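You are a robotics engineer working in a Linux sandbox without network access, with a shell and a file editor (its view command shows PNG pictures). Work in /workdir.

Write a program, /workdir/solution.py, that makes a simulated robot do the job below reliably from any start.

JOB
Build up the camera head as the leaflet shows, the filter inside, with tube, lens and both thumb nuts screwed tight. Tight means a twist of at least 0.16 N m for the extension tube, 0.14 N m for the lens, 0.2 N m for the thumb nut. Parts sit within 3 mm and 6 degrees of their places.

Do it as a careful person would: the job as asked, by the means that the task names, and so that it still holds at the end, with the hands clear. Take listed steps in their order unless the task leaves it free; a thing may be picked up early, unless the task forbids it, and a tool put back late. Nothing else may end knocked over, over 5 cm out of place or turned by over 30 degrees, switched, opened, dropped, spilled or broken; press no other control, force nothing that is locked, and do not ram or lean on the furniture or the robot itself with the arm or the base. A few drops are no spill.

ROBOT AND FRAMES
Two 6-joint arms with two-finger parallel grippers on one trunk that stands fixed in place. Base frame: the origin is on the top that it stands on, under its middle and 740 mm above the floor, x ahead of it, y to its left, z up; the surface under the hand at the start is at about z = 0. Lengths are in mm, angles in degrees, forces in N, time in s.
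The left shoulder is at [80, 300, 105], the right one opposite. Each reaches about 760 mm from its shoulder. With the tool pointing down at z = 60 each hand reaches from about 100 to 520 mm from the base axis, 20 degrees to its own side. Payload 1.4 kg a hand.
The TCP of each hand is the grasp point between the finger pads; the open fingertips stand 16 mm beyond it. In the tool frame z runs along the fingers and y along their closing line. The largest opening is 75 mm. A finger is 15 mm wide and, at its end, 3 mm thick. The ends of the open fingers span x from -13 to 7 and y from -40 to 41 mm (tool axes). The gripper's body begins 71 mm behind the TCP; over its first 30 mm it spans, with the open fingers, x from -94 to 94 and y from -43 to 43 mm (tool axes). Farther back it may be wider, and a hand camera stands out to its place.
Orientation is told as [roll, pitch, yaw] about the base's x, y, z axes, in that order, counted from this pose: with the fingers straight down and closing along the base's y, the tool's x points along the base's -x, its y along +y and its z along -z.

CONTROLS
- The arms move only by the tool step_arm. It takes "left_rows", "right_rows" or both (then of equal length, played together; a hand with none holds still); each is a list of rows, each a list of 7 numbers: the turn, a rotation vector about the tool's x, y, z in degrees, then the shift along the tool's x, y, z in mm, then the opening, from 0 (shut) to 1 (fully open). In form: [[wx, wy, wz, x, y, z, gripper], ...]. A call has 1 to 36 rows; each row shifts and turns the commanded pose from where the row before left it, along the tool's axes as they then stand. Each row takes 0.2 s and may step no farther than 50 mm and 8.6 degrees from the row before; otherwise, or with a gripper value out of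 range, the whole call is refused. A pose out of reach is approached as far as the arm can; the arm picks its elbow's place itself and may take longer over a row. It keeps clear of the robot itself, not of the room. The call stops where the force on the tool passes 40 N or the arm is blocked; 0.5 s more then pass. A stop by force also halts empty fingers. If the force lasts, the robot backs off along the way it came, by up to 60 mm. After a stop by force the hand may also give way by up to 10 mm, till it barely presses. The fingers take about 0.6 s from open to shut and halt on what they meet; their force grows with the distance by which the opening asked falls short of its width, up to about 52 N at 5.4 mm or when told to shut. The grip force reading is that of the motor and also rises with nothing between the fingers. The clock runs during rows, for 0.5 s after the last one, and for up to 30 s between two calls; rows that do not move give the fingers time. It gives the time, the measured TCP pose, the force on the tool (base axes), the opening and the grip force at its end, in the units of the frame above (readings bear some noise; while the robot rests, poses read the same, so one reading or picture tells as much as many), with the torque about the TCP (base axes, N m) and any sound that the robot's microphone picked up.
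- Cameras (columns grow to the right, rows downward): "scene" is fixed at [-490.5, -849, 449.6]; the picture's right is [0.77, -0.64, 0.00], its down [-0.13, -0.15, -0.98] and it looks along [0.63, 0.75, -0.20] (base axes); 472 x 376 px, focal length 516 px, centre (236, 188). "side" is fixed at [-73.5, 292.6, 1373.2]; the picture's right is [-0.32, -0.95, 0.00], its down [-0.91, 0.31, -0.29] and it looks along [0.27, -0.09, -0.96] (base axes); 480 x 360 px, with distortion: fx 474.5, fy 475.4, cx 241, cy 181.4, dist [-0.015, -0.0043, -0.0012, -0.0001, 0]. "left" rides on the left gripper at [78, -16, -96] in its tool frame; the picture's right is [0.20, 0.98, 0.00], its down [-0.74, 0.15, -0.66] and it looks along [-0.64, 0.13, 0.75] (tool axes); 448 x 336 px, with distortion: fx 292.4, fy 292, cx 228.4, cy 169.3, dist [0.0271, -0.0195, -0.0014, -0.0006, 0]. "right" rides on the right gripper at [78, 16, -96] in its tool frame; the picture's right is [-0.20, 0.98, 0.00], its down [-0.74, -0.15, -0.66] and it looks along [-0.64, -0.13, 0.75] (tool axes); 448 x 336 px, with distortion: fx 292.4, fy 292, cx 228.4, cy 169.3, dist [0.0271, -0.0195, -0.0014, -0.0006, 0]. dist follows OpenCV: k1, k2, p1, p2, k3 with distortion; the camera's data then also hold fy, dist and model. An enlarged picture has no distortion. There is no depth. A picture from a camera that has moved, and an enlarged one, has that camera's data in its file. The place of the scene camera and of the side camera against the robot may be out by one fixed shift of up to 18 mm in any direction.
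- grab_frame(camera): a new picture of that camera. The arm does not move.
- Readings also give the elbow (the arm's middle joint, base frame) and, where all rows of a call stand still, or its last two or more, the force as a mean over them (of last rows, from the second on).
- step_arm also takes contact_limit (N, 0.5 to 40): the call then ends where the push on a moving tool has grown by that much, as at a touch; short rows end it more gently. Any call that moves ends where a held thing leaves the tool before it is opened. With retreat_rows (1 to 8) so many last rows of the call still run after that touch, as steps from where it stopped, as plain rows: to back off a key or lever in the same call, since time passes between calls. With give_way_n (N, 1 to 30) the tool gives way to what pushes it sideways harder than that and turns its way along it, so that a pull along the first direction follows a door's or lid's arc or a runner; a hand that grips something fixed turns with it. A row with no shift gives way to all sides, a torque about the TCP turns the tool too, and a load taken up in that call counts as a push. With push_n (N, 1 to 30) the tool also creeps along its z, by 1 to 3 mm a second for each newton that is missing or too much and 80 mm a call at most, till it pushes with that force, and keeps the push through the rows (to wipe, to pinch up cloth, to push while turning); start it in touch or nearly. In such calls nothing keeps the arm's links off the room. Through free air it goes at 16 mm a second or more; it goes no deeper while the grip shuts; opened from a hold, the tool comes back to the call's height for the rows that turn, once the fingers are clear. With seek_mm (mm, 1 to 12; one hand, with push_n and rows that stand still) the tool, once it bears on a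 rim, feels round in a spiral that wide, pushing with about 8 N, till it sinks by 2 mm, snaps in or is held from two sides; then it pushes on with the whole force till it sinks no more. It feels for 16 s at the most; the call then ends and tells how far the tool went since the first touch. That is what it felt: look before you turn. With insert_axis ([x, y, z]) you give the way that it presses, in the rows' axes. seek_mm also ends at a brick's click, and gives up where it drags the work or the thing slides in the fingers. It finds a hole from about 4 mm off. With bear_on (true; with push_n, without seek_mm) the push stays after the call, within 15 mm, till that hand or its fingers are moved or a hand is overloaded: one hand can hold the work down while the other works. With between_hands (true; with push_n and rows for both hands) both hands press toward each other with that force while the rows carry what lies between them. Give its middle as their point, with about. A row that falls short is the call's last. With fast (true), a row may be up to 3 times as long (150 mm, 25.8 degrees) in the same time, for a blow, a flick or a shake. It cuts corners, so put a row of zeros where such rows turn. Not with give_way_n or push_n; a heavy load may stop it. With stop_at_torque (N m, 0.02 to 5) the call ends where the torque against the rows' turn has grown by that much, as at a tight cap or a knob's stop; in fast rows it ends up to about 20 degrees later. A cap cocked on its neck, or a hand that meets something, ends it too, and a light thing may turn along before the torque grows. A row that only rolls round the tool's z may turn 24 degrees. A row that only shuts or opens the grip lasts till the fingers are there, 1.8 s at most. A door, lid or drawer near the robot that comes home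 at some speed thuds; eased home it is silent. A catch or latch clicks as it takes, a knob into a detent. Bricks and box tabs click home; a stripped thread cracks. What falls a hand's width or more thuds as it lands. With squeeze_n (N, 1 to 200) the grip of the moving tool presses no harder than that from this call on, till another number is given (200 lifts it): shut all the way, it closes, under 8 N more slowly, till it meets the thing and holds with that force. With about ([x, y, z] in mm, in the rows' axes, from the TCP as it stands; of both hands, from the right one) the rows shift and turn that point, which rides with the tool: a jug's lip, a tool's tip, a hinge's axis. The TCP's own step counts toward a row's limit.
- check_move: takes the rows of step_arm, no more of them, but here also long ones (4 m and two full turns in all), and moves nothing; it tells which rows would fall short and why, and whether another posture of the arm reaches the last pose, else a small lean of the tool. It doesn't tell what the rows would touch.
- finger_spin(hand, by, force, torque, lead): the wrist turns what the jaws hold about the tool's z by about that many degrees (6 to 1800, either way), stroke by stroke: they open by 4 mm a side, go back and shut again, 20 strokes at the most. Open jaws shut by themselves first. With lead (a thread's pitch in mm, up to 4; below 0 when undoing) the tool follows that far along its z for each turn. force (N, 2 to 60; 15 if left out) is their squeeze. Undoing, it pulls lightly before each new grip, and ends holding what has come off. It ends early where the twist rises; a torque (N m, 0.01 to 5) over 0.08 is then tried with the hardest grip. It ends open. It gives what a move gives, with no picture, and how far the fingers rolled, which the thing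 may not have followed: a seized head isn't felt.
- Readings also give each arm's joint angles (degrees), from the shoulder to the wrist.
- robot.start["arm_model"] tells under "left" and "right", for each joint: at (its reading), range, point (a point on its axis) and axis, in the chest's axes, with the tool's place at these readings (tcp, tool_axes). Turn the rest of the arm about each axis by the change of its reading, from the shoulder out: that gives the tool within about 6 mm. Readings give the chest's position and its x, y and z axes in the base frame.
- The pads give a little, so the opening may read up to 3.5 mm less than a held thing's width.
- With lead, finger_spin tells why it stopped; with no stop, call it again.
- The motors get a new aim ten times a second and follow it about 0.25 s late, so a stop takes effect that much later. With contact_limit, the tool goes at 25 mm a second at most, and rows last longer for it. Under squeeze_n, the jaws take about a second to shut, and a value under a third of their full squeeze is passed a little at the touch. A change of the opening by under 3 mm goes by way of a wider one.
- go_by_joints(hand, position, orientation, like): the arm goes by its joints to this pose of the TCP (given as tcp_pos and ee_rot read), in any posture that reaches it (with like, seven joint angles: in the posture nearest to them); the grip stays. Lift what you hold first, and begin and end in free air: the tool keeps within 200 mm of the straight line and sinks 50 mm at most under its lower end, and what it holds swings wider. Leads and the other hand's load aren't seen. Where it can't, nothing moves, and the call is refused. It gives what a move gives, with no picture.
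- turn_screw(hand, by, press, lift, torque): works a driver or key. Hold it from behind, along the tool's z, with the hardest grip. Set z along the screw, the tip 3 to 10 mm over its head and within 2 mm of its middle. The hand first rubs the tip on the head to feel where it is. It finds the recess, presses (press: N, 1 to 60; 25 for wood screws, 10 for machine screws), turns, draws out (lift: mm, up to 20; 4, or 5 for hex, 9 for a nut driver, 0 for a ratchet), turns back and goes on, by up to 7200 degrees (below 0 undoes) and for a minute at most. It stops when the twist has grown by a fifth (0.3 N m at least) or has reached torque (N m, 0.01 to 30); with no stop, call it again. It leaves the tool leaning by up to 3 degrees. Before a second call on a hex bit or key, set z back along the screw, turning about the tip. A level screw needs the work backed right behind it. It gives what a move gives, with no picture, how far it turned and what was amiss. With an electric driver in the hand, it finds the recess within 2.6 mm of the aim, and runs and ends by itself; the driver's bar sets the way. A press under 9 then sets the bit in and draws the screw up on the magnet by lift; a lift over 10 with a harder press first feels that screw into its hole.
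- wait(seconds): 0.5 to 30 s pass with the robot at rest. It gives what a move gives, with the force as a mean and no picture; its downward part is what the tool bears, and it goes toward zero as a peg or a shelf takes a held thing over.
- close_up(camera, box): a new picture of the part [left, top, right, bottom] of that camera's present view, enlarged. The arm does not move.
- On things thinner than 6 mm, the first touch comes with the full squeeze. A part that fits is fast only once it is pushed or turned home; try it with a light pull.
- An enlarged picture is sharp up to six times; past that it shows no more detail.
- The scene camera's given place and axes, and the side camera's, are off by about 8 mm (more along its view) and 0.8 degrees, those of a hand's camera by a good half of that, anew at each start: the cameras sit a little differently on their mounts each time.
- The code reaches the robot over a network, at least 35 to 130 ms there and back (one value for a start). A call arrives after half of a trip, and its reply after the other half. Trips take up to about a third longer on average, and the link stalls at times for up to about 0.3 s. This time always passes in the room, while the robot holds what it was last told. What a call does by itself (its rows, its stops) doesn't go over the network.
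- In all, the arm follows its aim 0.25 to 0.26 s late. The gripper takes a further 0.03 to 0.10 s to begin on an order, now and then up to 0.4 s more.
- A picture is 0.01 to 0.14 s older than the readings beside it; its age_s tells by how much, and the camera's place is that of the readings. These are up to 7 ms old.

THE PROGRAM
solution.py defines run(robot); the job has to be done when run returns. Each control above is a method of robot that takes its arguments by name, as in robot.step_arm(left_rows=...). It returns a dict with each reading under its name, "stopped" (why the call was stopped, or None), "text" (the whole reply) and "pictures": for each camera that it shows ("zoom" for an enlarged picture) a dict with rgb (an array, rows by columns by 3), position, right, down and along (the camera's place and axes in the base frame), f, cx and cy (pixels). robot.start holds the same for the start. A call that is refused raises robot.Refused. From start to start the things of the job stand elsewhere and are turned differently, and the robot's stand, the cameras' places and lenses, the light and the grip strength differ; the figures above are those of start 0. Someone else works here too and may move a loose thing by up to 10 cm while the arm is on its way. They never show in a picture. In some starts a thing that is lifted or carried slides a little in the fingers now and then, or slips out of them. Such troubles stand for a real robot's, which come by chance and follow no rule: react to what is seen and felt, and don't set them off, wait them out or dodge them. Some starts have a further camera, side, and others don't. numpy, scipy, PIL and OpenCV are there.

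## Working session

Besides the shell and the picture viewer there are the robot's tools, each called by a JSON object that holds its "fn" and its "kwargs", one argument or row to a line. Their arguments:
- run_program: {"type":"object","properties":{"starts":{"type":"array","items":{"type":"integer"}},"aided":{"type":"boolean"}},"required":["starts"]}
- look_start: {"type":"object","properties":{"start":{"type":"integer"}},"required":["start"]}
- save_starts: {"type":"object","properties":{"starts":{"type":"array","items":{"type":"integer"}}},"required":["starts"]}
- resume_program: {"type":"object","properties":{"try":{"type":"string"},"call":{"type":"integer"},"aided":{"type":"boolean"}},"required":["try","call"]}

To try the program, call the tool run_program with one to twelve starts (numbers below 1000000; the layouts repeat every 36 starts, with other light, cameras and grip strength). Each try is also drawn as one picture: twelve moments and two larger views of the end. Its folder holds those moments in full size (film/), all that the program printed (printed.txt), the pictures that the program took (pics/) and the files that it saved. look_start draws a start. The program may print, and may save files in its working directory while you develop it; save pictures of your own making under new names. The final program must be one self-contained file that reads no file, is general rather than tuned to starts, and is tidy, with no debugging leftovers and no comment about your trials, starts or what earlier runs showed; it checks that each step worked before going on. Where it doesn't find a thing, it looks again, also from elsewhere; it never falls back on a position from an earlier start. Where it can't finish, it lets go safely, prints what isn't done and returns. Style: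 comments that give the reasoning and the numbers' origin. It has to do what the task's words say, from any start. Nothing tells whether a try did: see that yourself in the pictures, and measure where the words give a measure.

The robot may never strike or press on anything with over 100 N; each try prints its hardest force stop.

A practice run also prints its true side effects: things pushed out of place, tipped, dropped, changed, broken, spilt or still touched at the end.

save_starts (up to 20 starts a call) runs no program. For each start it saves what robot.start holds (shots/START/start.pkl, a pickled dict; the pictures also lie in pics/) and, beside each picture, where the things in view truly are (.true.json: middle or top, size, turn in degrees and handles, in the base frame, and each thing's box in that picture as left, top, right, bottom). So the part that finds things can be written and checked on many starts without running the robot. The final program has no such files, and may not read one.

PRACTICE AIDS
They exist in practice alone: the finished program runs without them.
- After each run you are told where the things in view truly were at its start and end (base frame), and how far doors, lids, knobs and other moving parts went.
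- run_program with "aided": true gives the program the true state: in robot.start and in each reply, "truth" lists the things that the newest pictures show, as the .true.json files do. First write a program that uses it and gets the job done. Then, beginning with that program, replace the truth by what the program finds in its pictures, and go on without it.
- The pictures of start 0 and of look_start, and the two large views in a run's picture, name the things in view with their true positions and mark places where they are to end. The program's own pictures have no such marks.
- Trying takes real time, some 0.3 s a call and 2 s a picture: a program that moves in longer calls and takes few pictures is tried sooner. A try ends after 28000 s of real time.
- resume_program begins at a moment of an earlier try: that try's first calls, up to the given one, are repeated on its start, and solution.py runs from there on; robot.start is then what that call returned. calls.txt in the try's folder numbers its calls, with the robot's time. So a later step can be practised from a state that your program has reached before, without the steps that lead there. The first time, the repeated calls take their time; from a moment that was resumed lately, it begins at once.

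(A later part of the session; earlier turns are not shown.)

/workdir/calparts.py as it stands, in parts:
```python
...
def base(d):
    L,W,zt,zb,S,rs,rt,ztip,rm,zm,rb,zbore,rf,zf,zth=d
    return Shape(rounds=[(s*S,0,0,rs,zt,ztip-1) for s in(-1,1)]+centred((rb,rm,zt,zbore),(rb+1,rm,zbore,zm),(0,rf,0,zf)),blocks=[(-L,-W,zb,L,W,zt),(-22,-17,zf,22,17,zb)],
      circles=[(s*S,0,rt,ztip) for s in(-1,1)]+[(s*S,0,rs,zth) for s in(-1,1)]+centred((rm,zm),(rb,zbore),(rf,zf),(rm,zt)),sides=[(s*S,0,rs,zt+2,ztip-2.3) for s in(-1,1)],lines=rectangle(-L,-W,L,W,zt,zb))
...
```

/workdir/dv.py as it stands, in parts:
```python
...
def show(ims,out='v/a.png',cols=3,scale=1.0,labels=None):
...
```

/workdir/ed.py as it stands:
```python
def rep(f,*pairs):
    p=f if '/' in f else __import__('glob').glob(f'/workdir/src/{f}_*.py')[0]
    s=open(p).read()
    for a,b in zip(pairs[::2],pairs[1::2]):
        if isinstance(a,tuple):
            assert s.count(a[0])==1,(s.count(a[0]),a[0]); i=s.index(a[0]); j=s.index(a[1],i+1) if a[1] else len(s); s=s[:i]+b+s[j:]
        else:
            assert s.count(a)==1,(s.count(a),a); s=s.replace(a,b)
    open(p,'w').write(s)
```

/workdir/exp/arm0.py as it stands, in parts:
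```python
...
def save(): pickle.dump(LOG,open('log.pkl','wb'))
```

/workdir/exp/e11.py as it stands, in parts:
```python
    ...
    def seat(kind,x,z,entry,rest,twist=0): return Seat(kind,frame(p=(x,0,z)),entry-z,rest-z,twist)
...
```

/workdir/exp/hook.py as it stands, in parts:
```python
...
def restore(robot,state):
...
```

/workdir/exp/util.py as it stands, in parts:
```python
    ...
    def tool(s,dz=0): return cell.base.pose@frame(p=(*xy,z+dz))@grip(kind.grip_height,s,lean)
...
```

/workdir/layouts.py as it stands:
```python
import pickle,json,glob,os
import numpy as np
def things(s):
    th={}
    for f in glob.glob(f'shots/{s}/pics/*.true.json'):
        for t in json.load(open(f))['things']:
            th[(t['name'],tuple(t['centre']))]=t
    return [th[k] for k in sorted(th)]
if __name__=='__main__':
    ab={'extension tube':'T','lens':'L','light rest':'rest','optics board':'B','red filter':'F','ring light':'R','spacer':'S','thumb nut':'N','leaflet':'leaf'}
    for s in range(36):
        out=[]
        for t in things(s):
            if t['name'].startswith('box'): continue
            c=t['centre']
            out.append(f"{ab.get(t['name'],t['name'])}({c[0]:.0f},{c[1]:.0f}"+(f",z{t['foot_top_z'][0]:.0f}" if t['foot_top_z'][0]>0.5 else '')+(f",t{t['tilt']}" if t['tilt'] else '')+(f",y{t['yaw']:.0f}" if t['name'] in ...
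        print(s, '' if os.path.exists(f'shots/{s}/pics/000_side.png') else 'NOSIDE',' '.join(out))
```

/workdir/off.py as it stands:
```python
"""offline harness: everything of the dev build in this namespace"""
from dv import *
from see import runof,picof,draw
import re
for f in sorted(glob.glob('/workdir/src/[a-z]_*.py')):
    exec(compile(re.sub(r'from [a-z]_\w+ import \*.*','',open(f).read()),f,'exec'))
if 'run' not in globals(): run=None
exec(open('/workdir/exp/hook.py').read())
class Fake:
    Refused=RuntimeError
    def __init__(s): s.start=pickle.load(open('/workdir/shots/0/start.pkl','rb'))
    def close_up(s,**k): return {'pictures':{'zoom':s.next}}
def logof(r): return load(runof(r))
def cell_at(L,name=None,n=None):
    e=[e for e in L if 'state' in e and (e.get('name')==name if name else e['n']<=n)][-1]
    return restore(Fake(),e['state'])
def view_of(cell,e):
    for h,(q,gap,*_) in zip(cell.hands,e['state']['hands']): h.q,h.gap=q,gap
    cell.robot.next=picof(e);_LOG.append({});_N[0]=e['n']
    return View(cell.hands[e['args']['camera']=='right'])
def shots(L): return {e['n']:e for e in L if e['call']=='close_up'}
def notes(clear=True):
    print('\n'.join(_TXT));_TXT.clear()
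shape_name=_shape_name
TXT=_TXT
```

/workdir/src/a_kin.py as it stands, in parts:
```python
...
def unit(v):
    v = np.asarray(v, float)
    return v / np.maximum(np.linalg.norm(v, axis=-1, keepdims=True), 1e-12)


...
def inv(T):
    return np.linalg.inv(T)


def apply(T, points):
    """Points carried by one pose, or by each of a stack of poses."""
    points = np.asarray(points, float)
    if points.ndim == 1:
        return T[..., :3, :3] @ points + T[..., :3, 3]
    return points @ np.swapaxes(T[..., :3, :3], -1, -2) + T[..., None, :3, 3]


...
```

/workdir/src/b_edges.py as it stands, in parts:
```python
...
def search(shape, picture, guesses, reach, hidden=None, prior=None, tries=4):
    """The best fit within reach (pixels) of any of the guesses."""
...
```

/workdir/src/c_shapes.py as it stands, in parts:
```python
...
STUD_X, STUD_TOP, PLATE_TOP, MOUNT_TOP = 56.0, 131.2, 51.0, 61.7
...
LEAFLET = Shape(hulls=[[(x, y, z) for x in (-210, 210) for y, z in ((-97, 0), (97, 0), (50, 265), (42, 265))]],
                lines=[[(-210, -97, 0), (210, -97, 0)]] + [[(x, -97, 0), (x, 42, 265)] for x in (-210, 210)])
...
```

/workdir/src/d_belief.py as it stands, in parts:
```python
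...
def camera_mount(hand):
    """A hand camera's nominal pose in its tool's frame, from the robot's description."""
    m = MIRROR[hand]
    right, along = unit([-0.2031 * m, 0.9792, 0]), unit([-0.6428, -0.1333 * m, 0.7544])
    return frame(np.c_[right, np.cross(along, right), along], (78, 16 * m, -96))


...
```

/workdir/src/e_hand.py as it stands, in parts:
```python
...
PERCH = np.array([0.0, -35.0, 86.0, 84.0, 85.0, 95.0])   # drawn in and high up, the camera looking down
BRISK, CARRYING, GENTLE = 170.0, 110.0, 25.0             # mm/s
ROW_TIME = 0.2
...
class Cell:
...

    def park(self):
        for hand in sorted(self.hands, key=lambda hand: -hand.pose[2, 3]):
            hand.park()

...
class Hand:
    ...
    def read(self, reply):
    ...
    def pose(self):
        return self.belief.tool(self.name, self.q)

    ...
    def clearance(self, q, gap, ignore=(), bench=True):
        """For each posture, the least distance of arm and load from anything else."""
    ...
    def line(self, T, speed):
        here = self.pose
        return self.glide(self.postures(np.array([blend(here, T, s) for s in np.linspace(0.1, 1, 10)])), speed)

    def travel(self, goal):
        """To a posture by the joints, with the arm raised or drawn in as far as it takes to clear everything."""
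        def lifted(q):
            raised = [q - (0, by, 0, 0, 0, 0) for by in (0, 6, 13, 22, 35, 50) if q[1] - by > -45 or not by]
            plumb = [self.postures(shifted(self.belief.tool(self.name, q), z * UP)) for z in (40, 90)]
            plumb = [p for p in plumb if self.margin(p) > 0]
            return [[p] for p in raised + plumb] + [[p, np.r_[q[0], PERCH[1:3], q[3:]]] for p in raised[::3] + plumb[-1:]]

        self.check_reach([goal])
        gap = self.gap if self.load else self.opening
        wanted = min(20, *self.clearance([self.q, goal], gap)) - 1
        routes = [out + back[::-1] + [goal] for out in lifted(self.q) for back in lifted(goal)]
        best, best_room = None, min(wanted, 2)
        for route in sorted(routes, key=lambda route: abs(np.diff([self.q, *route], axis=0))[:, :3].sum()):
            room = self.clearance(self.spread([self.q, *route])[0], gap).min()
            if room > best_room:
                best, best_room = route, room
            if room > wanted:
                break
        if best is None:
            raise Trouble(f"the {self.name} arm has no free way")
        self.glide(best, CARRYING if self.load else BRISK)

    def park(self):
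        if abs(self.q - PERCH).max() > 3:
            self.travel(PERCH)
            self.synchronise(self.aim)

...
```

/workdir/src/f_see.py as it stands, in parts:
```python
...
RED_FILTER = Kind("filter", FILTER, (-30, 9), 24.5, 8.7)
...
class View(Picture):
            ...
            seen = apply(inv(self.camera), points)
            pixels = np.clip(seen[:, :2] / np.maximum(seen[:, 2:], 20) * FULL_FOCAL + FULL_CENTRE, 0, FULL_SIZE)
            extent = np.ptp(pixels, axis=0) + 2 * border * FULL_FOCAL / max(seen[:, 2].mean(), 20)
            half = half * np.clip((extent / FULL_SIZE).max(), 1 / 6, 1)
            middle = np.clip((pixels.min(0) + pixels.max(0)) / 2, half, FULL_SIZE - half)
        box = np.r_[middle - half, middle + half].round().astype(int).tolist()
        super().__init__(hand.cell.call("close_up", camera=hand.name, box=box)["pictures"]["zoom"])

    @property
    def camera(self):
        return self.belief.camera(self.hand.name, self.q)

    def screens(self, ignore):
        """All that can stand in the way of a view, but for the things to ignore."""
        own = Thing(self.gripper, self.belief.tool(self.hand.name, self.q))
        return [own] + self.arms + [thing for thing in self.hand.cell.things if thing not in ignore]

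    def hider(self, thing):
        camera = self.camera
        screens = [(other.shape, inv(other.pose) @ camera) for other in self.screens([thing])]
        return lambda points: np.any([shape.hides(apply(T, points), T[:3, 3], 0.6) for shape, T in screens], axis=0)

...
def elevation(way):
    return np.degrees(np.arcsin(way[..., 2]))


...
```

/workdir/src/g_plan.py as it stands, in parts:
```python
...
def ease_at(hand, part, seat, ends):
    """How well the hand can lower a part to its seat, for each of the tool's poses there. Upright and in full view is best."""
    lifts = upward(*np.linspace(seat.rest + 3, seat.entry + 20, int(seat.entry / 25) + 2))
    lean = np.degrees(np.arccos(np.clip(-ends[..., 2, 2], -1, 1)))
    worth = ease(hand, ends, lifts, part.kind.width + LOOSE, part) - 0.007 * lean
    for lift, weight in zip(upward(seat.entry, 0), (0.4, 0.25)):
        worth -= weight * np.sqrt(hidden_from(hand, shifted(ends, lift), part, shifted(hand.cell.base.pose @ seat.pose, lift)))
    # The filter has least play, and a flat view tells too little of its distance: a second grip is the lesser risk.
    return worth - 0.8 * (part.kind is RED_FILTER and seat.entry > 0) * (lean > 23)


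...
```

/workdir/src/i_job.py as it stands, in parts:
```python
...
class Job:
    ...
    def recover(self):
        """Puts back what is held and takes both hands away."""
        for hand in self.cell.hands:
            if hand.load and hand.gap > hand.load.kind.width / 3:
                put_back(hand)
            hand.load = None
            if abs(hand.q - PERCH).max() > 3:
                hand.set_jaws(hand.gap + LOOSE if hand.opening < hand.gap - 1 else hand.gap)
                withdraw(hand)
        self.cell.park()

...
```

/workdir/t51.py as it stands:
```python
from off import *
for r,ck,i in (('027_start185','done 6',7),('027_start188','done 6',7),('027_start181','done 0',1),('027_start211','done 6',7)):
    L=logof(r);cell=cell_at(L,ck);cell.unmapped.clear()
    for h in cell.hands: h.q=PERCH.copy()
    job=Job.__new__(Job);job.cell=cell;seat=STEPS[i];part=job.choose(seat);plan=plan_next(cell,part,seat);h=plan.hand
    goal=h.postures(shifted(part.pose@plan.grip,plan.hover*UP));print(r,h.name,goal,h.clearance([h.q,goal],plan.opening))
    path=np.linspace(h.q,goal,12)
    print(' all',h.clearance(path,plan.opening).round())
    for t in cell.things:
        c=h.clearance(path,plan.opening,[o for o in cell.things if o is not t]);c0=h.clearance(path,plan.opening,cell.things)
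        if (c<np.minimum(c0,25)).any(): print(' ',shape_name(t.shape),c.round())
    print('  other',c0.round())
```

```bash
cd /workdir; python3 - <<'E'
from ed import rep
rep('e','''BRISK, CARRYING, GENTLE =''','''PARKED = PERCH - (30, 0, 0, 0, 0, 0)                     # swung outward, out of the other arm's way
BRISK, CARRYING, GENTLE =''',
'''        if abs(self.q - PERCH).max() > 3:
            self.travel(PERCH)
''','''        if not self.parked:
            self.travel(PARKED)
''',
'''    def park(self):
        if not self.parked''','''    @property
    def parked(self):
        return abs(self.q - PARKED).max() < 3

    def park(self):
        if not self.parked''',
'''            return [[p] for p in raised + plumb] + [[p, np.r_[q[0], PERCH[1:3], q[3:]]] for p in raised[::3] + plumb[-1:]]
''','''            drawn_in = [[p, np.r_[q[0], PERCH[1:3], q[3:]]] for p in raised[::3] + plumb[-1:]]
            swung_out = [[p, p - (25, 0, 0, 0, 0, 0)] for p in raised[::3]]
            return [[p] for p in raised + plumb] + drawn_in + swung_out
''','with the arm raised or drawn in as far','with the arm raised, drawn in or swung out as far')
rep('i','if abs(hand.q - PERCH).max() > 3:','if not hand.parked:')
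rep('g','''    # The filter has least play,''','''    # Seen nearly along its axis, a part's far rim merges with the near one, and its tilt is misread.
    sight = unit(apply(ends, camera_mount(hand.name)[:3, 3]) - apply(hand.cell.base.pose @ seat.pose, part.shape.middle))
    worth -= 0.15 * (elevation(sight) > 78)
    # The filter has least play,''')
E
grep -n PERCH dry.py src/*.py | grep -v OTHER | cut -c1-150; sed -i 's/h.q=PERCH.copy()/h.q=PARKED.copy()/' t51.py; python3 t51.py; for x in 181:205 184:227 192:192; do r=${x%:*}; n=${x#*:}; echo == $r; grep -E "PLAN filter" runs/027_start$r/notes.txt; grep -B200 -m1 -E "^\[$n .*TROUBLE" runs/027_start$r/notes.txt | grep -E "OFFER|DOWN|held moved" | sed -E 's/^\[([0-9]+) [0-9]+s\] */\1 /; s/ +/ /g; s/\[ /[/g; s/ \]/]/g' | cut -c1-130; done
```

```text
dry.py:10:        h.q=PERCH;h.gap=75;b.x[b.slots[h.name,'zero']]=rng.normal(size=6)*[1.2,.4,.5,2.5,1.8,2]
src/e_hand.py:14:PERCH = np.array([0.0, -35.0, 86.0, 84.0, 85.0, 95.0])   # drawn in and high up, the camera looking down
src/e_hand.py:15:PARKED = PERCH - (30, 0, 0, 0, 0, 0)                     # swung outward, out of the other arm's way
src/e_hand.py:86:        self.q, self.other = PERCH, None
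src/e_hand.py:220:            drawn_in = [[p, np.r_[q[0], PERCH[1:3], q[3:]]] for p in raised[::3] + plumb[-1:]]
src/f_see.py:191:        hand.travel(PERCH + offset)
src/f_see.py:239:                hand.travel(np.r_[swing, PERCH[1:]] + offset)
src/i_job.py:42:            hand.glide([np.r_[hand.q[0], -20, 80, 84, 90, 0], PERCH], BRISK)
027_start185 left [ 78.57  28.46  78.86  70.38  72.04 -92.3 ] [60.   35.08]
 all [60. 60. 60. 60. 60. 60. 60. 60. 49. 60. 60. 35.]
  other [60. 60. 60. 60. 60. 60. 60. 60. 60. 60. 60. 35.]
027_start188 left [ 60.09  45.49  60.26  64.39  65.74 104.44] [60.   37.91]
 all [60. 60. 60. 60. 60. 60. 60. 60. 60. 60. 60. 38.]
  other [60. 60. 60. 60. 60. 60. 60. 60. 60. 60. 60. 51.]
027_start181 right [ 66.75  40.21  60.28  66.37  95.83 101.19] [60.   28.07]
 all [60. 60. 60. 60. 60. 60. 60. 60. 60. 60. 55. 28.]
  other [60. 60. 60. 60. 60. 60. 60. 60. 60. 60. 55. 28.]
027_start211 left [ 80.64  28.07  79.28  67.76  72.32 -96.47] [60.   21.19]
 all [60. 60. 60. 60. 60. 60. 60. 54. 19. 60. 40. 21.]
  NUT [60. 60. 60. 60. 60. 60. 60. 58. 19. 60. 40. 21.]
  other [60. 60. 60. 60. 60. 60. 60. 60. 60. 60. 60. 21.]
== 181
[94 183s] PLAN filter right True lean 20.00 [23. 53. 56. 63. 72. 98.] [ 10.   7. 114.  52.  72.  98.]
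[219 348s] PLAN filter right True lean 20.00 [ 35.  52.  51.  56. 105.  39.] [ 25.  13. 100.  62.  72. -87.]
108 held moved [0.59 -0.22 0.21 0.42 -0.12 -1.16]
118 held moved [0.05 0.23 0.02 0.01 0.01 0.01]
118 OFFER [-0.31 -0.39 2.74] askew [-0.16 -0.13 -0.22]
138 held moved [0.03 -0.06 0.01 0. -0. -0.02]
138 DOWN [-0.26 1.19 8.16]
146 held moved [-0.09 -0.03 -0.03 -0.04 0.05 0.02]
146 OFFER [-0.85 -0.4 2.28] askew [0.32 0.13 0.12]
154 held moved [0.09 0.13 0.03 -0. -0.01 0.03]
154 OFFER [0.2 -0.26 2.39] askew [-0.29 -0.03 0.2]
176 held moved [-0.11 0.01 -0.04 -0.03 0.01 0.04]
176 DOWN [0.96 -0.05 8.71]
185 held moved [0.09 0.01 0.03 -0.01 -0. 0.02]
185 OFFER [-0.2 -0.13 2.87] askew [-0.17 -0.12 -0.16]
205 held moved [0.02 -0.04 0.01 -0.01 0. -0.]
205 DOWN [-0.09 0.4 8.33]
== 184
[102 197s] PLAN filter left True lean 20.00 [ 31.  20. 105.  34. 102.  37.] [ 57.  44.  53.  73.  72. -64.]
[137 257s] PLAN filter right True lean 20.00 [  53.   48.   66.   62.  109. -102.] [ 57.   9. 112.  56. 109. -99.]
[242 406s] PLAN filter right True lean 15.00 [42. 48. 58. 60. 99. 36.] [ 39.  11. 102.  62. 103.  73.]
151 held moved [0.15 -0.59 0.06 0.78 0.17 -2.84]
156 held moved [0.12 0.25 0.04 0.03 -0.01 0.]
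156 OFFER [-0.07 0.08 2.03] askew [0.15 -0.27 0.08]
176 held moved [-0.06 -0.05 -0.02 -0.03 0. 0.03]
176 DOWN [0.25 -0.73 7.22]
179 held moved [0.03 0.11 0.01 0.05 0.01 -0.03]
179 OFFER [-0.35 -0.27 3.24] askew [0.38 0.06 -0.03]
199 held moved [-0.01 -0.05 -0.01 -0.04 -0.01 0.05]
199 DOWN [0.48 -1.02 7.73]
207 held moved [0.01 -0.03 0.01 0.03 0.01 -0.08]
207 OFFER [-0.18 0.32 2.47] askew [0.27 -0.26 0.]
227 held moved [-0.01 -0.04 -0. -0.02 0. 0.02]
227 DOWN [0.65 -0.41 7.44]
== 192
[95 163s] PLAN filter right True lean 20.00 [  66.   31.   95.   49.  107. -106.] [ 59.  39.  69.  70. 108. -98.]
[208 320s] PLAN filter left True lean 20.00 [  60.   14.  119.   40.  106. -107.] [ 53.  22.  95.  60. 107. -98.]
108 held moved [0.05 -0.4 0.02 0.8 0.22 -1.98]
114 held moved [0.17 0.39 0.06 0.11 -0.05 -0.02]
114 OFFER [-0.68 -0.41 2.52] askew [0.21 0.44 0.17]
123 held moved [0.06 -0.13 0.02 -0.03 0.01 -0.01]
123 OFFER [0.33 0.32 2.37] askew [0.26 -0.31 -0.22]
144 held moved [-0.05 -0.05 -0.02 -0.02 0.01 0.03]
144 DOWN [0.04 0.03 6.63]
148 held moved [0.04 0.1 0.01 0. 0. 0.]
148 OFFER [-0.24 0.05 2.93] askew [0.33 0.05 -0.03]
169 held moved [-0.27 -0.18 -0.1 -0.05 0.03 0.03]
169 DOWN [0.13 -0.57 6.2]
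172 held moved [0.33 0.12 0.12 0.04 -0.04 -0.05]
172 OFFER [0.13 0.08 2.77] askew [-0.12 0.29 -0.04]
192 held moved [-0.24 -0.11 -0.09 -0.04 0.03 0.04]
192 DOWN [0.29 -0.52 6.29]
```

```bash
cd /workdir; cat ins2.py; python3 see.py 027_start181 117 118 138 176; cp v/a.png v/b.png; python3 see.py 027_start184 155 156 176 227; cp v/a.png v/c.png; python3 see.py 027_start192 122 123 144 169; python3 -c "
import cv2,numpy as np
a=[cv2.imread(f'v/{k}.png') for k in 'bca'];print([i.shape for i in a])
a=[np.hstack([i[:336],i[336:,:448]]) if i.shape[0]>400 else i for i in a]
w=max(i.shape[1] for i in a)
cv2.imwrite('v/a.png',np.vstack([np.pad(i,((0,0),(0,w-i.shape[1]),(0,0))) for i in a]))"
```

```text
from off import *
kind=sys.argv[1];E={'filter':7.1,'extension tube':5.4,'lens':4.5,'spacer':79.7,'ring light':23.6,'thumb nut':13.6}[kind]
vec=lambda l:np.array([float(x) for x in re.search(r'[A-Z] \[([^\]]*)\]',l)[1].split()])
for a in sys.argv[2:]:
  for d in sorted(glob.glob(f'runs/{a}*')):
    L=logof(d[5:]);N=open(d+'/notes.txt').read().splitlines()
    for e in L:
        if e.get('name')=='offered '+kind:
            cell=restore(Fake(),e['state']);h=next(h for h in cell.hands if h.load)
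            X=unit(h.pose[:3,0]*(1,1,0));R=np.array([X,np.cross(UP,X),UP])@cell.base.pose[:3,:3]
            i=next(i for i,l in enumerate(N) if l.startswith(f"[{e['n']} ") and 'OFFER' in l);o=[]
            for l in N[i:]:
                if re.search('OFFER|LOWER|FELT|DOWN',l): v=R@vec(l);o.append((l.split()[2][0],v))
                if 'DOWN' in l: break
            first=next((v for k,v in o[1:] if v[2]<E+0.4),o[-1][1])
            f=lambda v:f'{v[0]:5.1f}{v[1]:5.1f}'
            print(d[-4:],h.name[0],f'lean {180-angle_between(h.pose[:3,2],UP):3.0f}','offer',f(o[0][1]),'first',f(first),f'{first[2]-E:5.1f}','down',f(o[-1][1]),'IN' if o[-1][1][2]<E-1.3 else '', 'F'*sum(k=='F' for k,v in o))
[(333, 1792, 3), (333, 1792, 3), (333, 1792, 3)]
```

View /workdir/v/a.png

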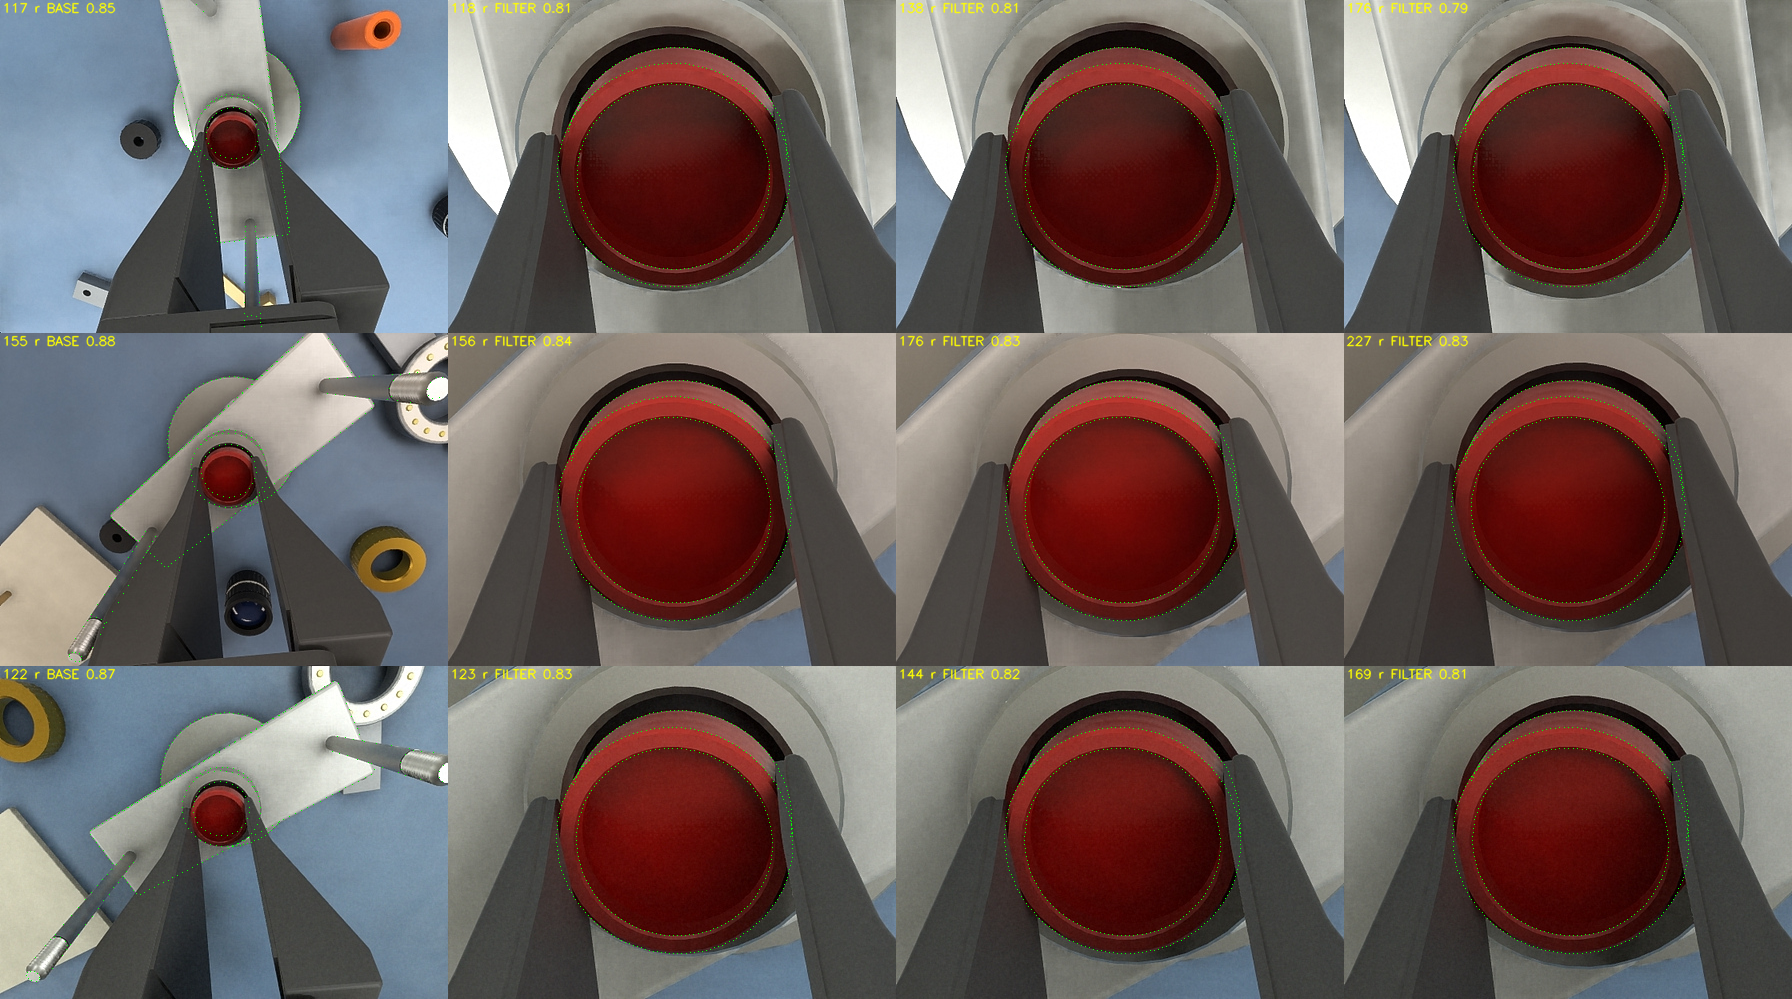

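```bash
cd /workdir; cat > ins3.py <<'E'
from off import *
tips=lambda h:apply(h.pose,[(x,y*13.5,15.8) for x in (6.1,-5.7) for y in (-1,1)])[:,2].min()
for a in sys.argv[1:]:
  for d in sorted(glob.glob(f'runs/{a}*')):
    L=logof(d[5:]);N=open(d+'/notes.txt').read().splitlines();S=shots(L);seen=0;zs=[]
    for l in N:
        n=int(l.split()[0][1:]) if l[:1]=='[' else 0
        if 'PLAN filter' in l: seen=1 if 'True' in l else 0;zs=[];f=0;hz=None
        if 'done 0' in l: break
        if not seen: continue
        if 'FILTER' in l and hz is None: zs.append(float(re.search(r'at \[([^\]]*)\]',l)[1].split()[2]))
        if 'held moved' in l and hz is None: hz=float(re.search(r'moved \[([^\]]*)\]',l)[1].split()[5])
        f+='FELT' in l
        if 'DOWN' in l:
            cell=restore(Fake(),S[n]['state']);h=next(h for h in cell.hands if h.load);z=float(re.search(r'N \[([^\]]*)\]',l)[1].split()[2])
            print(d[-3:],h.name[0],f'lean {np.degrees(np.arcsin(h.pose[2,0])):3.0f} z',np.round(zs[:-1],1),f'held {hz:4.1f} stall {z:4.1f} tips {tips(h)-MOUNT_TOP:4.1f} F{f}','' if z<5.8 else 'FAIL');seen=0
E
python3 ins3.py 023 024 027 | sort -k4 -n | sed -E 's/ +/ /g'
```

```text
156 r lean -19 z [ 2.3 2.4 2.5 77.4 91.4 87. 81.8 81.8 81.8 70.6 74.7] held 0.4 stall 3.6 tips 0.7 F0 
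162 l lean -19 z [-1.8 -1.7 -2.1 79.6 85.1 84.9 82.5 82.5 82.5 70.9 71.6] held -0.7 stall 4.2 tips 0.5 F9 
181 r lean -19 z [-0.2 -1.4 -0.1 87.6 83.4 91. 81.3 81.3 81.3 68.4 61.4] held -0.5 stall 4.3 tips 0.5 F0 
184 r lean -15 z [-0.7 -0.5 -1.2 80.3 82.9 86.4 84.7 84.7 84.7 69.5 77. ] held -2.2 stall 5.7 tips 0.4 F0 
142 l lean -14 z [ 0. -0.2 -0. 77.5 83.7 82. 82. 82. 82. 67.3 74.9] held -0.0 stall 3.3 tips 0.5 F0 
151 r lean -14 z [-2. -1.3 -2.4 77.4 84.5 85.2 82.4 82.4 82.4 77.7 51.3] held -0.3 stall 4.5 tips 1.0 F0 
189 l lean -14 z [-0. -0. -0.1 79.4 78.9 85.3 82.4 82.4 82.4 66.2 61.2] held 0.2 stall 4.0 tips 0.7 F0 
137 r lean -9 z [-0.9 -0.9 -1.1 78.7 85.8 87.4 83.7 83.7 83.7 68.5 80.3] held -1.8 stall 5.7 tips 0.9 F0 
154 r lean -9 z [-1.6 -1.1 -1.1 87.9 88. 88.9 85. 85. 85. 76.4 84.1] held -0.5 stall 4.1 tips 0.5 F0 
161 l lean -9 z [-1.9 -1.6 -0.6 78.8 78.8 83.4 80.8 80.8 80.8 77.1 76.9] held -0.4 stall 5.8 tips 0.8 F0 
138 l lean -5 z [-1.6 -1.3 -1.4 88.3 92.1 87.8 85.9 85.9 85.9 81. 77.9] held -0.4 stall 4.3 tips 1.0 F0 
132 l lean -4 z [-0.8 -0.7 -0.8 87.6 88.5 87.7 84.9 84.9 84.9 72.2 77.9] held -1.0 stall 5.3 tips 1.4 F0 
136 l lean -4 z [ 0.3 0.2 0.3 89.5 90.4 84.8 84.8 84.8 84.8 79.1 86.8] held 0.6 stall 3.6 tips 1.3 F0 
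176 l lean -4 z [83.7 87.3 83.5 81.5 81.5 81.5 67.5 77.4] held -0.3 stall 3.9 tips 0.7 F0 
180 l lean -4 z [-1.3 -1.4 -1.5 83.4 83.3 86.2 83.3 83.3 83.3 73.3 75.9] held -0.8 stall 3.9 tips 0.3 F0 
195 l lean -4 z [-1.5 -1.5 -1.7 84.4 84.2 85.3 82.7 82.7 82.7 67. 75.3] held -1.1 stall 4.5 tips 0.7 F0 
150 l lean 0 z [-1.2 -1.1 -0.8 81. 80.6 80.6 77.7 77.7 77.6 73.7 73.7] held 0.2 stall 3.2 tips 0.7 F0 
157 l lean -0 z [-1.2 -0.9 -1. 85.9 85.8 85.8 83.5 83.5 83.5 79.5 79.5] held -0.8 stall 4.4 tips 0.8 F0 
134 r lean 1 z [-0.9 -0.8 -0.7 87. 87. 86.8 82.3 82.4 82.4 72.4 79.5] held -0.4 stall 3.9 tips 0.5 F0 
141 r lean 1 z [-0.5 -0.7 -0.8 86.1 86.8 85.8 82.3 82.3 82.3 68.9 76.6] held 0.1 stall 3.2 tips 0.5 F0 
159 l lean 1 z [-0.7 -1.4 -1. 83.3 83.9 80.6 80.6 80.6 80.6 70.5 72.6] held 0.5 stall 3.3 tips 0.7 F0 
163 l lean 1 z [-0.1 -0.3 -0.2 85.5 86. 86. 82.8 82.8 82.8 73.5 79.6] held -0.1 stall 4.0 tips 0.9 F0 
175 l lean 1 z [-0.5 -0.4 -0.2 87.5 88.2 86.3 84.8 84.8 84.8 71.2 77.9] held -1.6 stall 4.7 tips 0.3 F0 
185 l lean 1 z [-0.8 -0.7 -0.8 86.8 86. 86.1 83.3 83.3 83.3 73.3 79.8] held -1.6 stall 5.1 tips 0.7 F0 
188 l lean 1 z [-1. -0.8 -0.6 85.7 84.7 82.1 82.1 82.1 83.1 68. 74.6] held -2.2 stall 5.5 tips 0.5 F0 
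211 l lean 1 z [-0.7 -0.4 -0.4 87.5 87.1 87.1 83.7 83.7 84.3 70. 70. ] held -0.5 stall 4.0 tips 0.8 F0 
139 l lean 2 z [-0.3 0.1 0.1 84.7 84.7 81.9 81.9 81.9 81.9 78. 74.9] held -0.1 stall 3.5 tips 0.7 F0 
143 l lean 2 z [-1. -1. -1. 87.2 86.6 86.4 83.8 83.8 83.8 77.9 81.6] held -0.3 stall 3.7 tips 0.4 F0 
164 l lean 2 z [-0.1 -0.1 -0.2 84.4 84. 84.2 81. 81. 81.7 77.5 80. ] held 0.0 stall 4.3 tips 1.5 F0 
135 r lean 5 z [-0.8 -0.9 -1.2 87.5 87.6 87.5 83.6 83.6 83.6 75.3 81.9] held -1.1 stall 5.7 tips 0.9 F0 
182 r lean 5 z [-0.4 90.2 89.2 88.9 88.9 85.5 85.5 77.7 78.8] held -0.4 stall 3.8 tips 0.6 F0 
133 r lean 6 z [-0.4 -0.3 -0.3 88.4 86.8 86.4 82.5 82.5 82.5 74. 75.1] held -0.9 stall 5.6 tips 1.0 F0 
190 r lean 10 z [-0.8 -0.6 -0.7 85.5 87.6 75.1 83.1 83.1 83.1 76.7 79. ] held -0.6 stall 5.5 tips 1.3 F1 
156 r lean 16 z [-0.5 -0.5 -0.7 86.1 86.1 85.8 85.8 82.3 82.3 82.9 82.9] held -1.1 stall 6.5 tips 0.6 F14 FAIL
181 r lean 20 z [-0.7 -1.4 -1.3 79.2 79.2 79.2 82.4 82.4 82.4 77.5 82.2] held -1.2 stall 8.2 tips 3.5 F14 FAIL
184 r lean 20 z [-0.7 -1. -1.2 79.7 79.7 79.6 83.3 83.3 83.3 83.4 83.4] held -2.8 stall 7.2 tips 0.9 F14 FAIL
192 r lean 20 z [ 0.6 -0.4 -0.4 84.5 84.2 84.2 88.6 88.6 88.6 88.9 88.8] held -2.0 stall 6.6 tips 1.1 F14 FAIL
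192 l lean 21 z [ 0.3 -0.3 -0.7 86.5 78.3 86.2 82.7 82.7 82.7 82.9 82.7] held -1.4 stall 6.5 tips 1.4 F14 FAIL
```

```bash
cd /workdir; cat > t52.py <<'E'
from off import *
for r,ns in (('027_start181',(118,138,176,205)),('027_start184',(176,)),('027_start192',(144,))):
  L=logof(r);S=shots(L)
  for n in ns:
    cell=restore(Fake(),S[n]['state']);cell.unmapped.clear();h=next(h for h in cell.hands if h.load)
    tops=apply(cell.base.pose,[(-56,0,131.2),(56,0,131.2)])
    print(r,n,apply(inv(h.pose),tops).round(1).tolist(),h.gap,[(shape_name(t.shape),h.clearance([h.q],h.gap,[o for o in cell.things if o is not t]).round(1)) for t in cell.things if t.shape is LEAFLET])
E
python3 t52.py; ./nt 027_start181 "^\[119 " 22 100; python3 -c "
from off import *
import sys
" ; ls runs/027_start181/film | head -20
```

```text
027_start181 118 [[-31.7, -0.1, -61.9], [73.5, 0.4, -23.3]] 23.25 [('LEAFLET', array([60.]))]
027_start181 138 [[-31.0, -0.5, -63.6], [74.1, 0.2, -24.9]] 23.25 [('LEAFLET', array([60.]))]
027_start181 176 [[-32.2, -1.6, -63.5], [72.8, -1.9, -24.4]] 23.25 [('LEAFLET', array([60.]))]
027_start181 205 [[-31.4, -1.1, -63.3], [73.7, -0.6, -24.8]] 23.25 [('LEAFLET', array([60.]))]
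027_start184 176 [[47.6, 50.5, -36.2], [-4.4, -46.3, -57.6]] 23.25 [('LEAFLET', array([60.]))]
027_start192 144 [[39.6, 54.2, -39.1], [4.7, -51.2, -54.0]] 23.25 [('LEAFLET', array([27.7]))]
119 LOWER [-0.23 -0.44 8.6] [-3.5, 0.2, 2.9]
120 LOWER [-0.27 -0.39 8.49] [-3.1, -1.1, 3.2]
121 LOWER [-0.27 0.47 8.01] [-4.7, -1.5, 5.5]
122 FELT [-0.25 0.48 8.31]
123 FELT [0.65 0.48 8.88]
124 FELT [0.36 0.42 8.76]
125 FELT [0.69 0.42 8.99]
126 FELT [0.44 0.37 8.89]
127 FELT [0.29 0.47 8.62]
128 FELT [0.24 0.48 8.68]
129 FELT [0.04 0.3 8.5]
130 FELT [0.29 0.46 8.51]
131 FELT [-0.23 0.34 8.4]
132 FELT [0.09 0.21 8.52]
133 FELT [-0.52 0.22 8.42]
134 FELT [-0.27 0.11 8.36]
135 FELT [-0.29 0.23 8.47]
136 LOWER [-0.31 0.21 8.46] [-4.0, -0.1, 3.6]
137 LOWER [-0.25 1.18 8.14] [-4.9, -1.2, 4.4]
138 r FILTER 0.81 262 at [357.3 -161.5 62.8] tilt 1.72 moved [-0. -0. 0.]
138 held moved [0.03 -0.06 0.01 0. -0. -0.02]
138 DOWN [-0.26 1.19 8.16]
139 settle [0.89 -0.53 -0.95] 0.41
00_0s.png
01_58s.png
02_105s.png
03_178s.png
04_277s.png
05_383s.png
06_603s.png
07_799s.png
08_999s.png
09_1243s.png
10_1461s.png
11_1791s.png
```

```bash
cd /workdir; cat > t53.py <<'E'
from off import *
P=[]
for d in sorted(glob.glob('runs/02[1-7]_*')):
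    L=logof(d[5:])
    for e in L:
        if e['call']=='close_up' and 'state' in e and 'base' in e['state']['nominal']:
            cell=restore(Fake(),e['state']) if not P else cell
            b=cell.belief;b.x=e['state']['x'];b.nominal=e['state']['nominal']
            name=e['args']['camera'];q=e['state']['hands'][name=='right'][0]
            P+=list(apply(inv(b.tool(name,q))@b.pose('base'),[(-56,0,131.2),(56,0,131.2)]))
P=np.array(P);np.save('studs.npy',P)
ims=[]
for sel,a,b in ((abs(P[:,1])<15,0,2),((abs(P[:,1])>=15)&(abs(P[:,1])<42),0,2),((P[:,0]>-70)&(P[:,0]<-15),1,2)):
    im=np.zeros((500,600,3),np.uint8)
    for t in range(-100,101,10): cv2.line(im,(300+3*t,0),(300+3*t,500),(50,50,50));cv2.line(im,(0,-4*t),(600,-4*t),(50,50,50));cv2.putText(im,str(t),(0,-4*t),0,.35,(200,200,200));cv2.putText(im,str(t),(292+3*t,495),0,.3,(200,200,200))
    for p in P[sel]: cv2.circle(im,(int(300+3*p[a]),int(-4*p[b])),1,(0,255,0),-1)
    ims.append(im)
show(ims)
E
python3 t53.py
```

```text
(no output)
```

View /workdir/v/a.png

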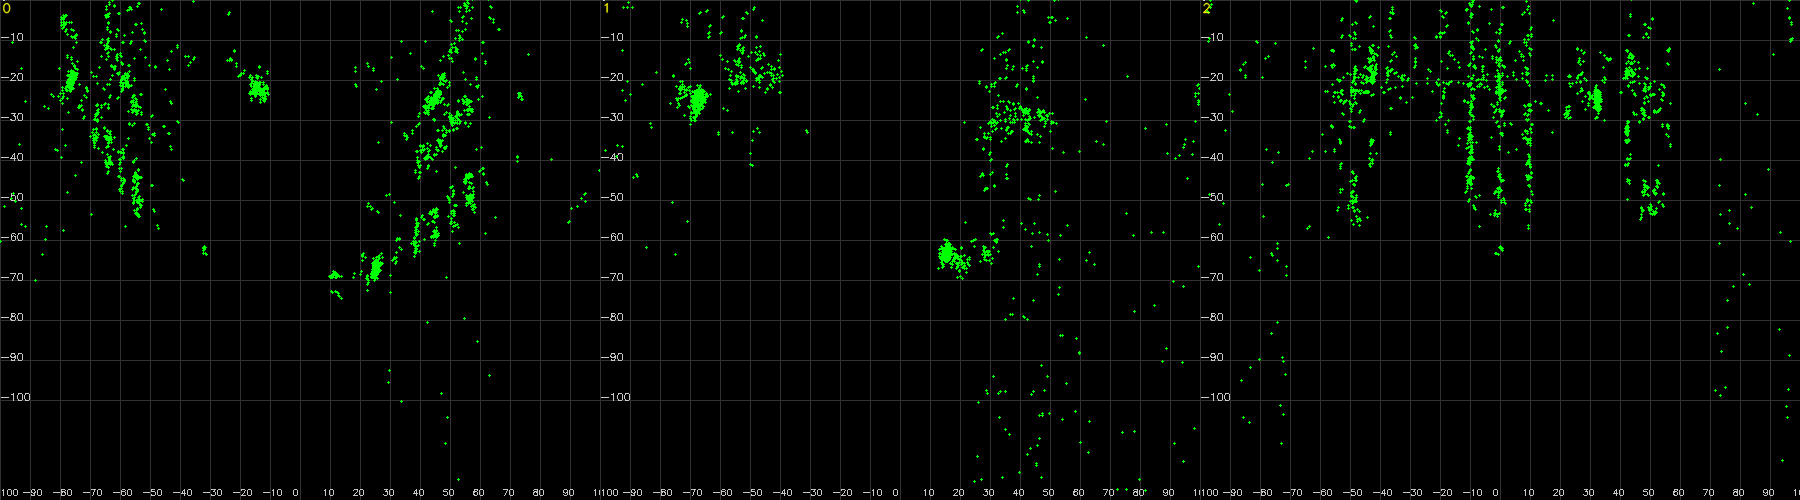

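```bash
cd /workdir; python3 - <<'E'
from ed import rep
rep('c','''    balls += [(x, y, -81, 10) for x in range(-84, 7, 15) for y in range(-33, 34, 11)]
    balls += [(-44, 0, z, 40) for z in (-115, -145, -175, -205)]
''','''    balls += [(x, y, -72, 10) for x in (-59, -44, -29) for y in range(-33, 34, 11)]     # the racks
    balls += [(x, y, -81, 10) for x in range(-84, 7, 15) for y in range(-33, 34, 11)]   # the rail
    balls += [(-44, 0, z, 40) for z in (-115, -145, -175, -205)]                        # the motors
''')
rep('f','24.5, 8.7)','24.5, 9.1)')
rep('g','''    # The filter has least play, and a flat view tells too little of its distance: a second grip is the lesser risk.
    return worth - 0.8 * (part.kind is RED_FILTER and seat.entry > 0) * (lean > 23)
''','''    if part.kind is RED_FILTER and seat.entry:
        # It has least play and stands out least from the fingers, so its height there must be seen well.
        # A flat view or a steep one doesn't show that, and a second grip is the lesser risk.
        worth -= 0.8 * (lean > 23) + 0.45 * (ends[..., 2, 0] > np.sin(np.radians(12)))
    return worth
''')
E
sed -i 's/h.q=PERCH;/h.q=PARKED;/' dry.py; cat dry.py; export OMP_NUM_THREADS=1; (timeout 560 python3 dry.py 3 -q $(seq 0 11) > o1.txt 2>&1 &  timeout 560 python3 dry.py 3 -q $(seq 12 23) > o2.txt 2>&1; wait); cat o1.txt o2.txt | cut -c1-220
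```

```text
"""dry.py seed layouts... : plans the whole job from the true layout, with random joint offsets (-m: parts moved at random)"""
from off import *
from layouts import things as truth
import time
BASES=pickle.load(open('bases.pkl','rb'))
KINDS={'extension tube':EXTENSION_TUBE,'lens':CAMERA_LENS,'red filter':RED_FILTER,'ring light':RING_LIGHT,'spacer':ORANGE_SPACER,'thumb nut':THUMB_NUT}
def make(s,rng,move=False):
    cell=Cell(Fake());cell.unmapped.clear();b=cell.belief
    for h in cell.hands:
        h.q=PARKED;h.gap=75;b.x[b.slots[h.name,'zero']]=rng.normal(size=6)*[1.2,.4,.5,2.5,1.8,2]
    x,y,a=BASES[s];x=round((x-20)/50)*50+20;y=round(y/50)*50;b.restart('base',frame(about(2,a),(x,y,0)),[1]*6);cell.base=Thing(BASE,b.pose('base'));cell.things.append(cell.base)
    for t in truth(s):
        c=np.array(t['centre']);sh={'leaflet':LEAFLET,'light rest':REST,'optics board':BOARD}.get(t['name'])
        if sh: cell.things.append(Thing(sh,frame(about(2,t['yaw']),c*(1,1,0))))
        elif t['name'] in KINDS:
            k=KINDS[t['name']];R=about(2,t['yaw'])@about(1,t['tilt']);cell.things.append(Thing(k.shape,frame(R,c-R@k.shape.middle),k))
    F=pickle.load(open('found.pkl','rb')).get(s)
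    if F and s!=6:
        b.restart('base',F[0][1],[1]*6);cell.refresh()
        K={k.name:k for k in KINDS.values()};cell.things[4:]=[Thing(globals()[n],p,K.get(k)) for n,p,k in F[1:] if n!='CARTON']
        if sum(t.kind is THUMB_NUT for t in cell.things)<2: cell.things.append(Thing(NUT,frame(p=(419,-100,0)),THUMB_NUT))
    for t in cell.things:
        while move and t.kind:
            P=resting(t.kind,about(2,rng.uniform(0,360)),t.middle+about(2,rng.uniform(0,360))[:,0]*rng.uniform(30,100));pts=apply(P,t.shape.skin)
            if min(o.distance(pts).min() for o in cell.things if o is not t)>5 and min(np.linalg.norm((P[:3,3]-f)[:2]) for f in FOOT.values())<590: t.pose=P;break
    return cell
def dry_bring(job,part,seat,out):
    cell=job.cell
    for _ in range(6):
        if is_seated(part,seat,cell): return
        p=plan_next(cell,part,seat);lean=np.degrees(np.arctan2(p.grip[2,0],-p.grip[2,2]))
        out.append(f"{part.kind.name.split()[-1][:3]}{p.hand.name[0].upper()}{-lean:.0f}:{p.worth:.1f}"+('' if p.seat in STEPS else '>')+(f'~{np.linalg.norm(p.aside):.0f}' if p.aside.any() else ''))
        part.pose=p.end@inv(p.grip)
    raise Trouble('loop')
if __name__=='__main__':
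  a=[x for x in sys.argv[1:] if x[0]!='-']
  for s in map(int,a[1:]):
    cell=make(s,np.random.default_rng([s,int(a[0])]),'-m' in sys.argv);job=Job.__new__(Job);job.cell=cell;out=[];t=time.time()
    job.bring=lambda part,seat:dry_bring(job,part,seat,out)
    for seat in STEPS:
        part=job.choose(seat)
        for k in range(4):
            try:
                if k: job.make_room(part)
                job.bring(part,seat)
                if seat.twist:
                    w=max((plan_strokes(h,part,seat) for h in cell.hands),key=lambda o:o[0])
                    if not w[0]: raise HemmedIn('strokes')
                    if w[0]<60 or abs(w[1])>25: out.append(f'[{w[1]},{np.ptp(w[2]):.0f}]')
                break
            except Trouble as e: out.append(f'!!{e} {part.middle.round()}')
        part.on_base=seat.pose;cell.refresh()
    if '-q' not in sys.argv or any('!' in o for o in out): print(s,f'{time.time()-t:.0f}s',' '.join(out),flush=True)
```

```bash
cd /workdir; export OMP_NUM_THREADS=1; (timeout 560 python3 dry.py 3 $(seq 24 29) > o1.txt 2>&1 &  timeout 560 python3 dry.py 3 $(seq 30 35) > o2.txt 2>&1; wait); cat o1.txt o2.txt | cut -c1-220; python3 build.py exp/none.py
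```

```text
24 22s filL-0:2.6 tubL-0:3.0 [20,56] lenL5:2.9 spaL25:2.6 spaL25:2.6 ligL-20:2.7 nutL15:2.8 nutL15:2.8
25 43s filL-0:1.9> filR-0:2.5 tubR-5:2.9 [25,72] lenR25:2.8 spaR25:2.6 spaR25:2.5 ligR25:2.8 nutR15:2.8 nutR-20:2.6
26 27s filR-0:2.6 tubR-0:3.0 [25,72] lenL35:2.7~18 spaR45:2.3 spaL30:2.5 ligL40:2.1 nutR15:2.8 nutR15:2.8
27 25s filR-5:2.5 tubR15:2.9 [25,72] lenL20:2.8 spaL40:2.4 spaR25:2.6 ligR20:2.7 nutR20:2.8 nutR20:2.8
28 37s filL30:2.0> filL-0:2.6 tubL-0:3.0 [20,56] lenL-5:2.9 spaL25:2.6 spaL45:2.3 ligL-10:2.3 nutL15:2.8 nutL15:2.8
29 41s filL40:1.9> filR-5:2.5 tubL15:2.8 [25,72] lenL20:2.8 spaR25:2.6 spaL25:2.6 ligR20:2.7 nutR20:2.8 nutL-25:2.7
30 22s filL-0:2.6 tubL15:2.8 [25,72] lenL-5:2.9 spaL-20:2.4 spaL25:2.6 ligR35:2.8 nutR45:2.6 nutL-25:2.8
31 31s filL-0:2.6 tubL-0:2.9 [25,72] lenL-5:2.9 spaL50:2.4 spaL-35:1.0 ligL20:2.8 nutL15:2.8 nutL15:2.8
32 30s filR5:1.5~6 tubR15:2.8 [25,72] lenR15:2.9 spaR25:2.6 spaL20:2.5 ligR25:2.8 nutR15:2.8 nutR25:2.8
33 43s filL5:1.9> filR-0:2.5 tubR-5:2.9~6 [25,72] lenL30:2.7 spaR20:2.6 spaR25:2.6 ligR25:2.8 nutR-25:2.8 nutR20:2.8
34 23s filL15:2.4 tubR10:2.9 [25,72] lenL20:2.8 spaR25:2.6 spaL25:2.6 ligR25:2.8 nutR-15:2.8 nutR-25:2.4
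35 21s filL-0:2.6 tubL-0:3.0 [20,56] lenL-5:2.9~12 spaL20:2.6 spaL20:2.6 ligL25:2.7 nutL15:2.8 nutL20:2.8
2046 lines
```

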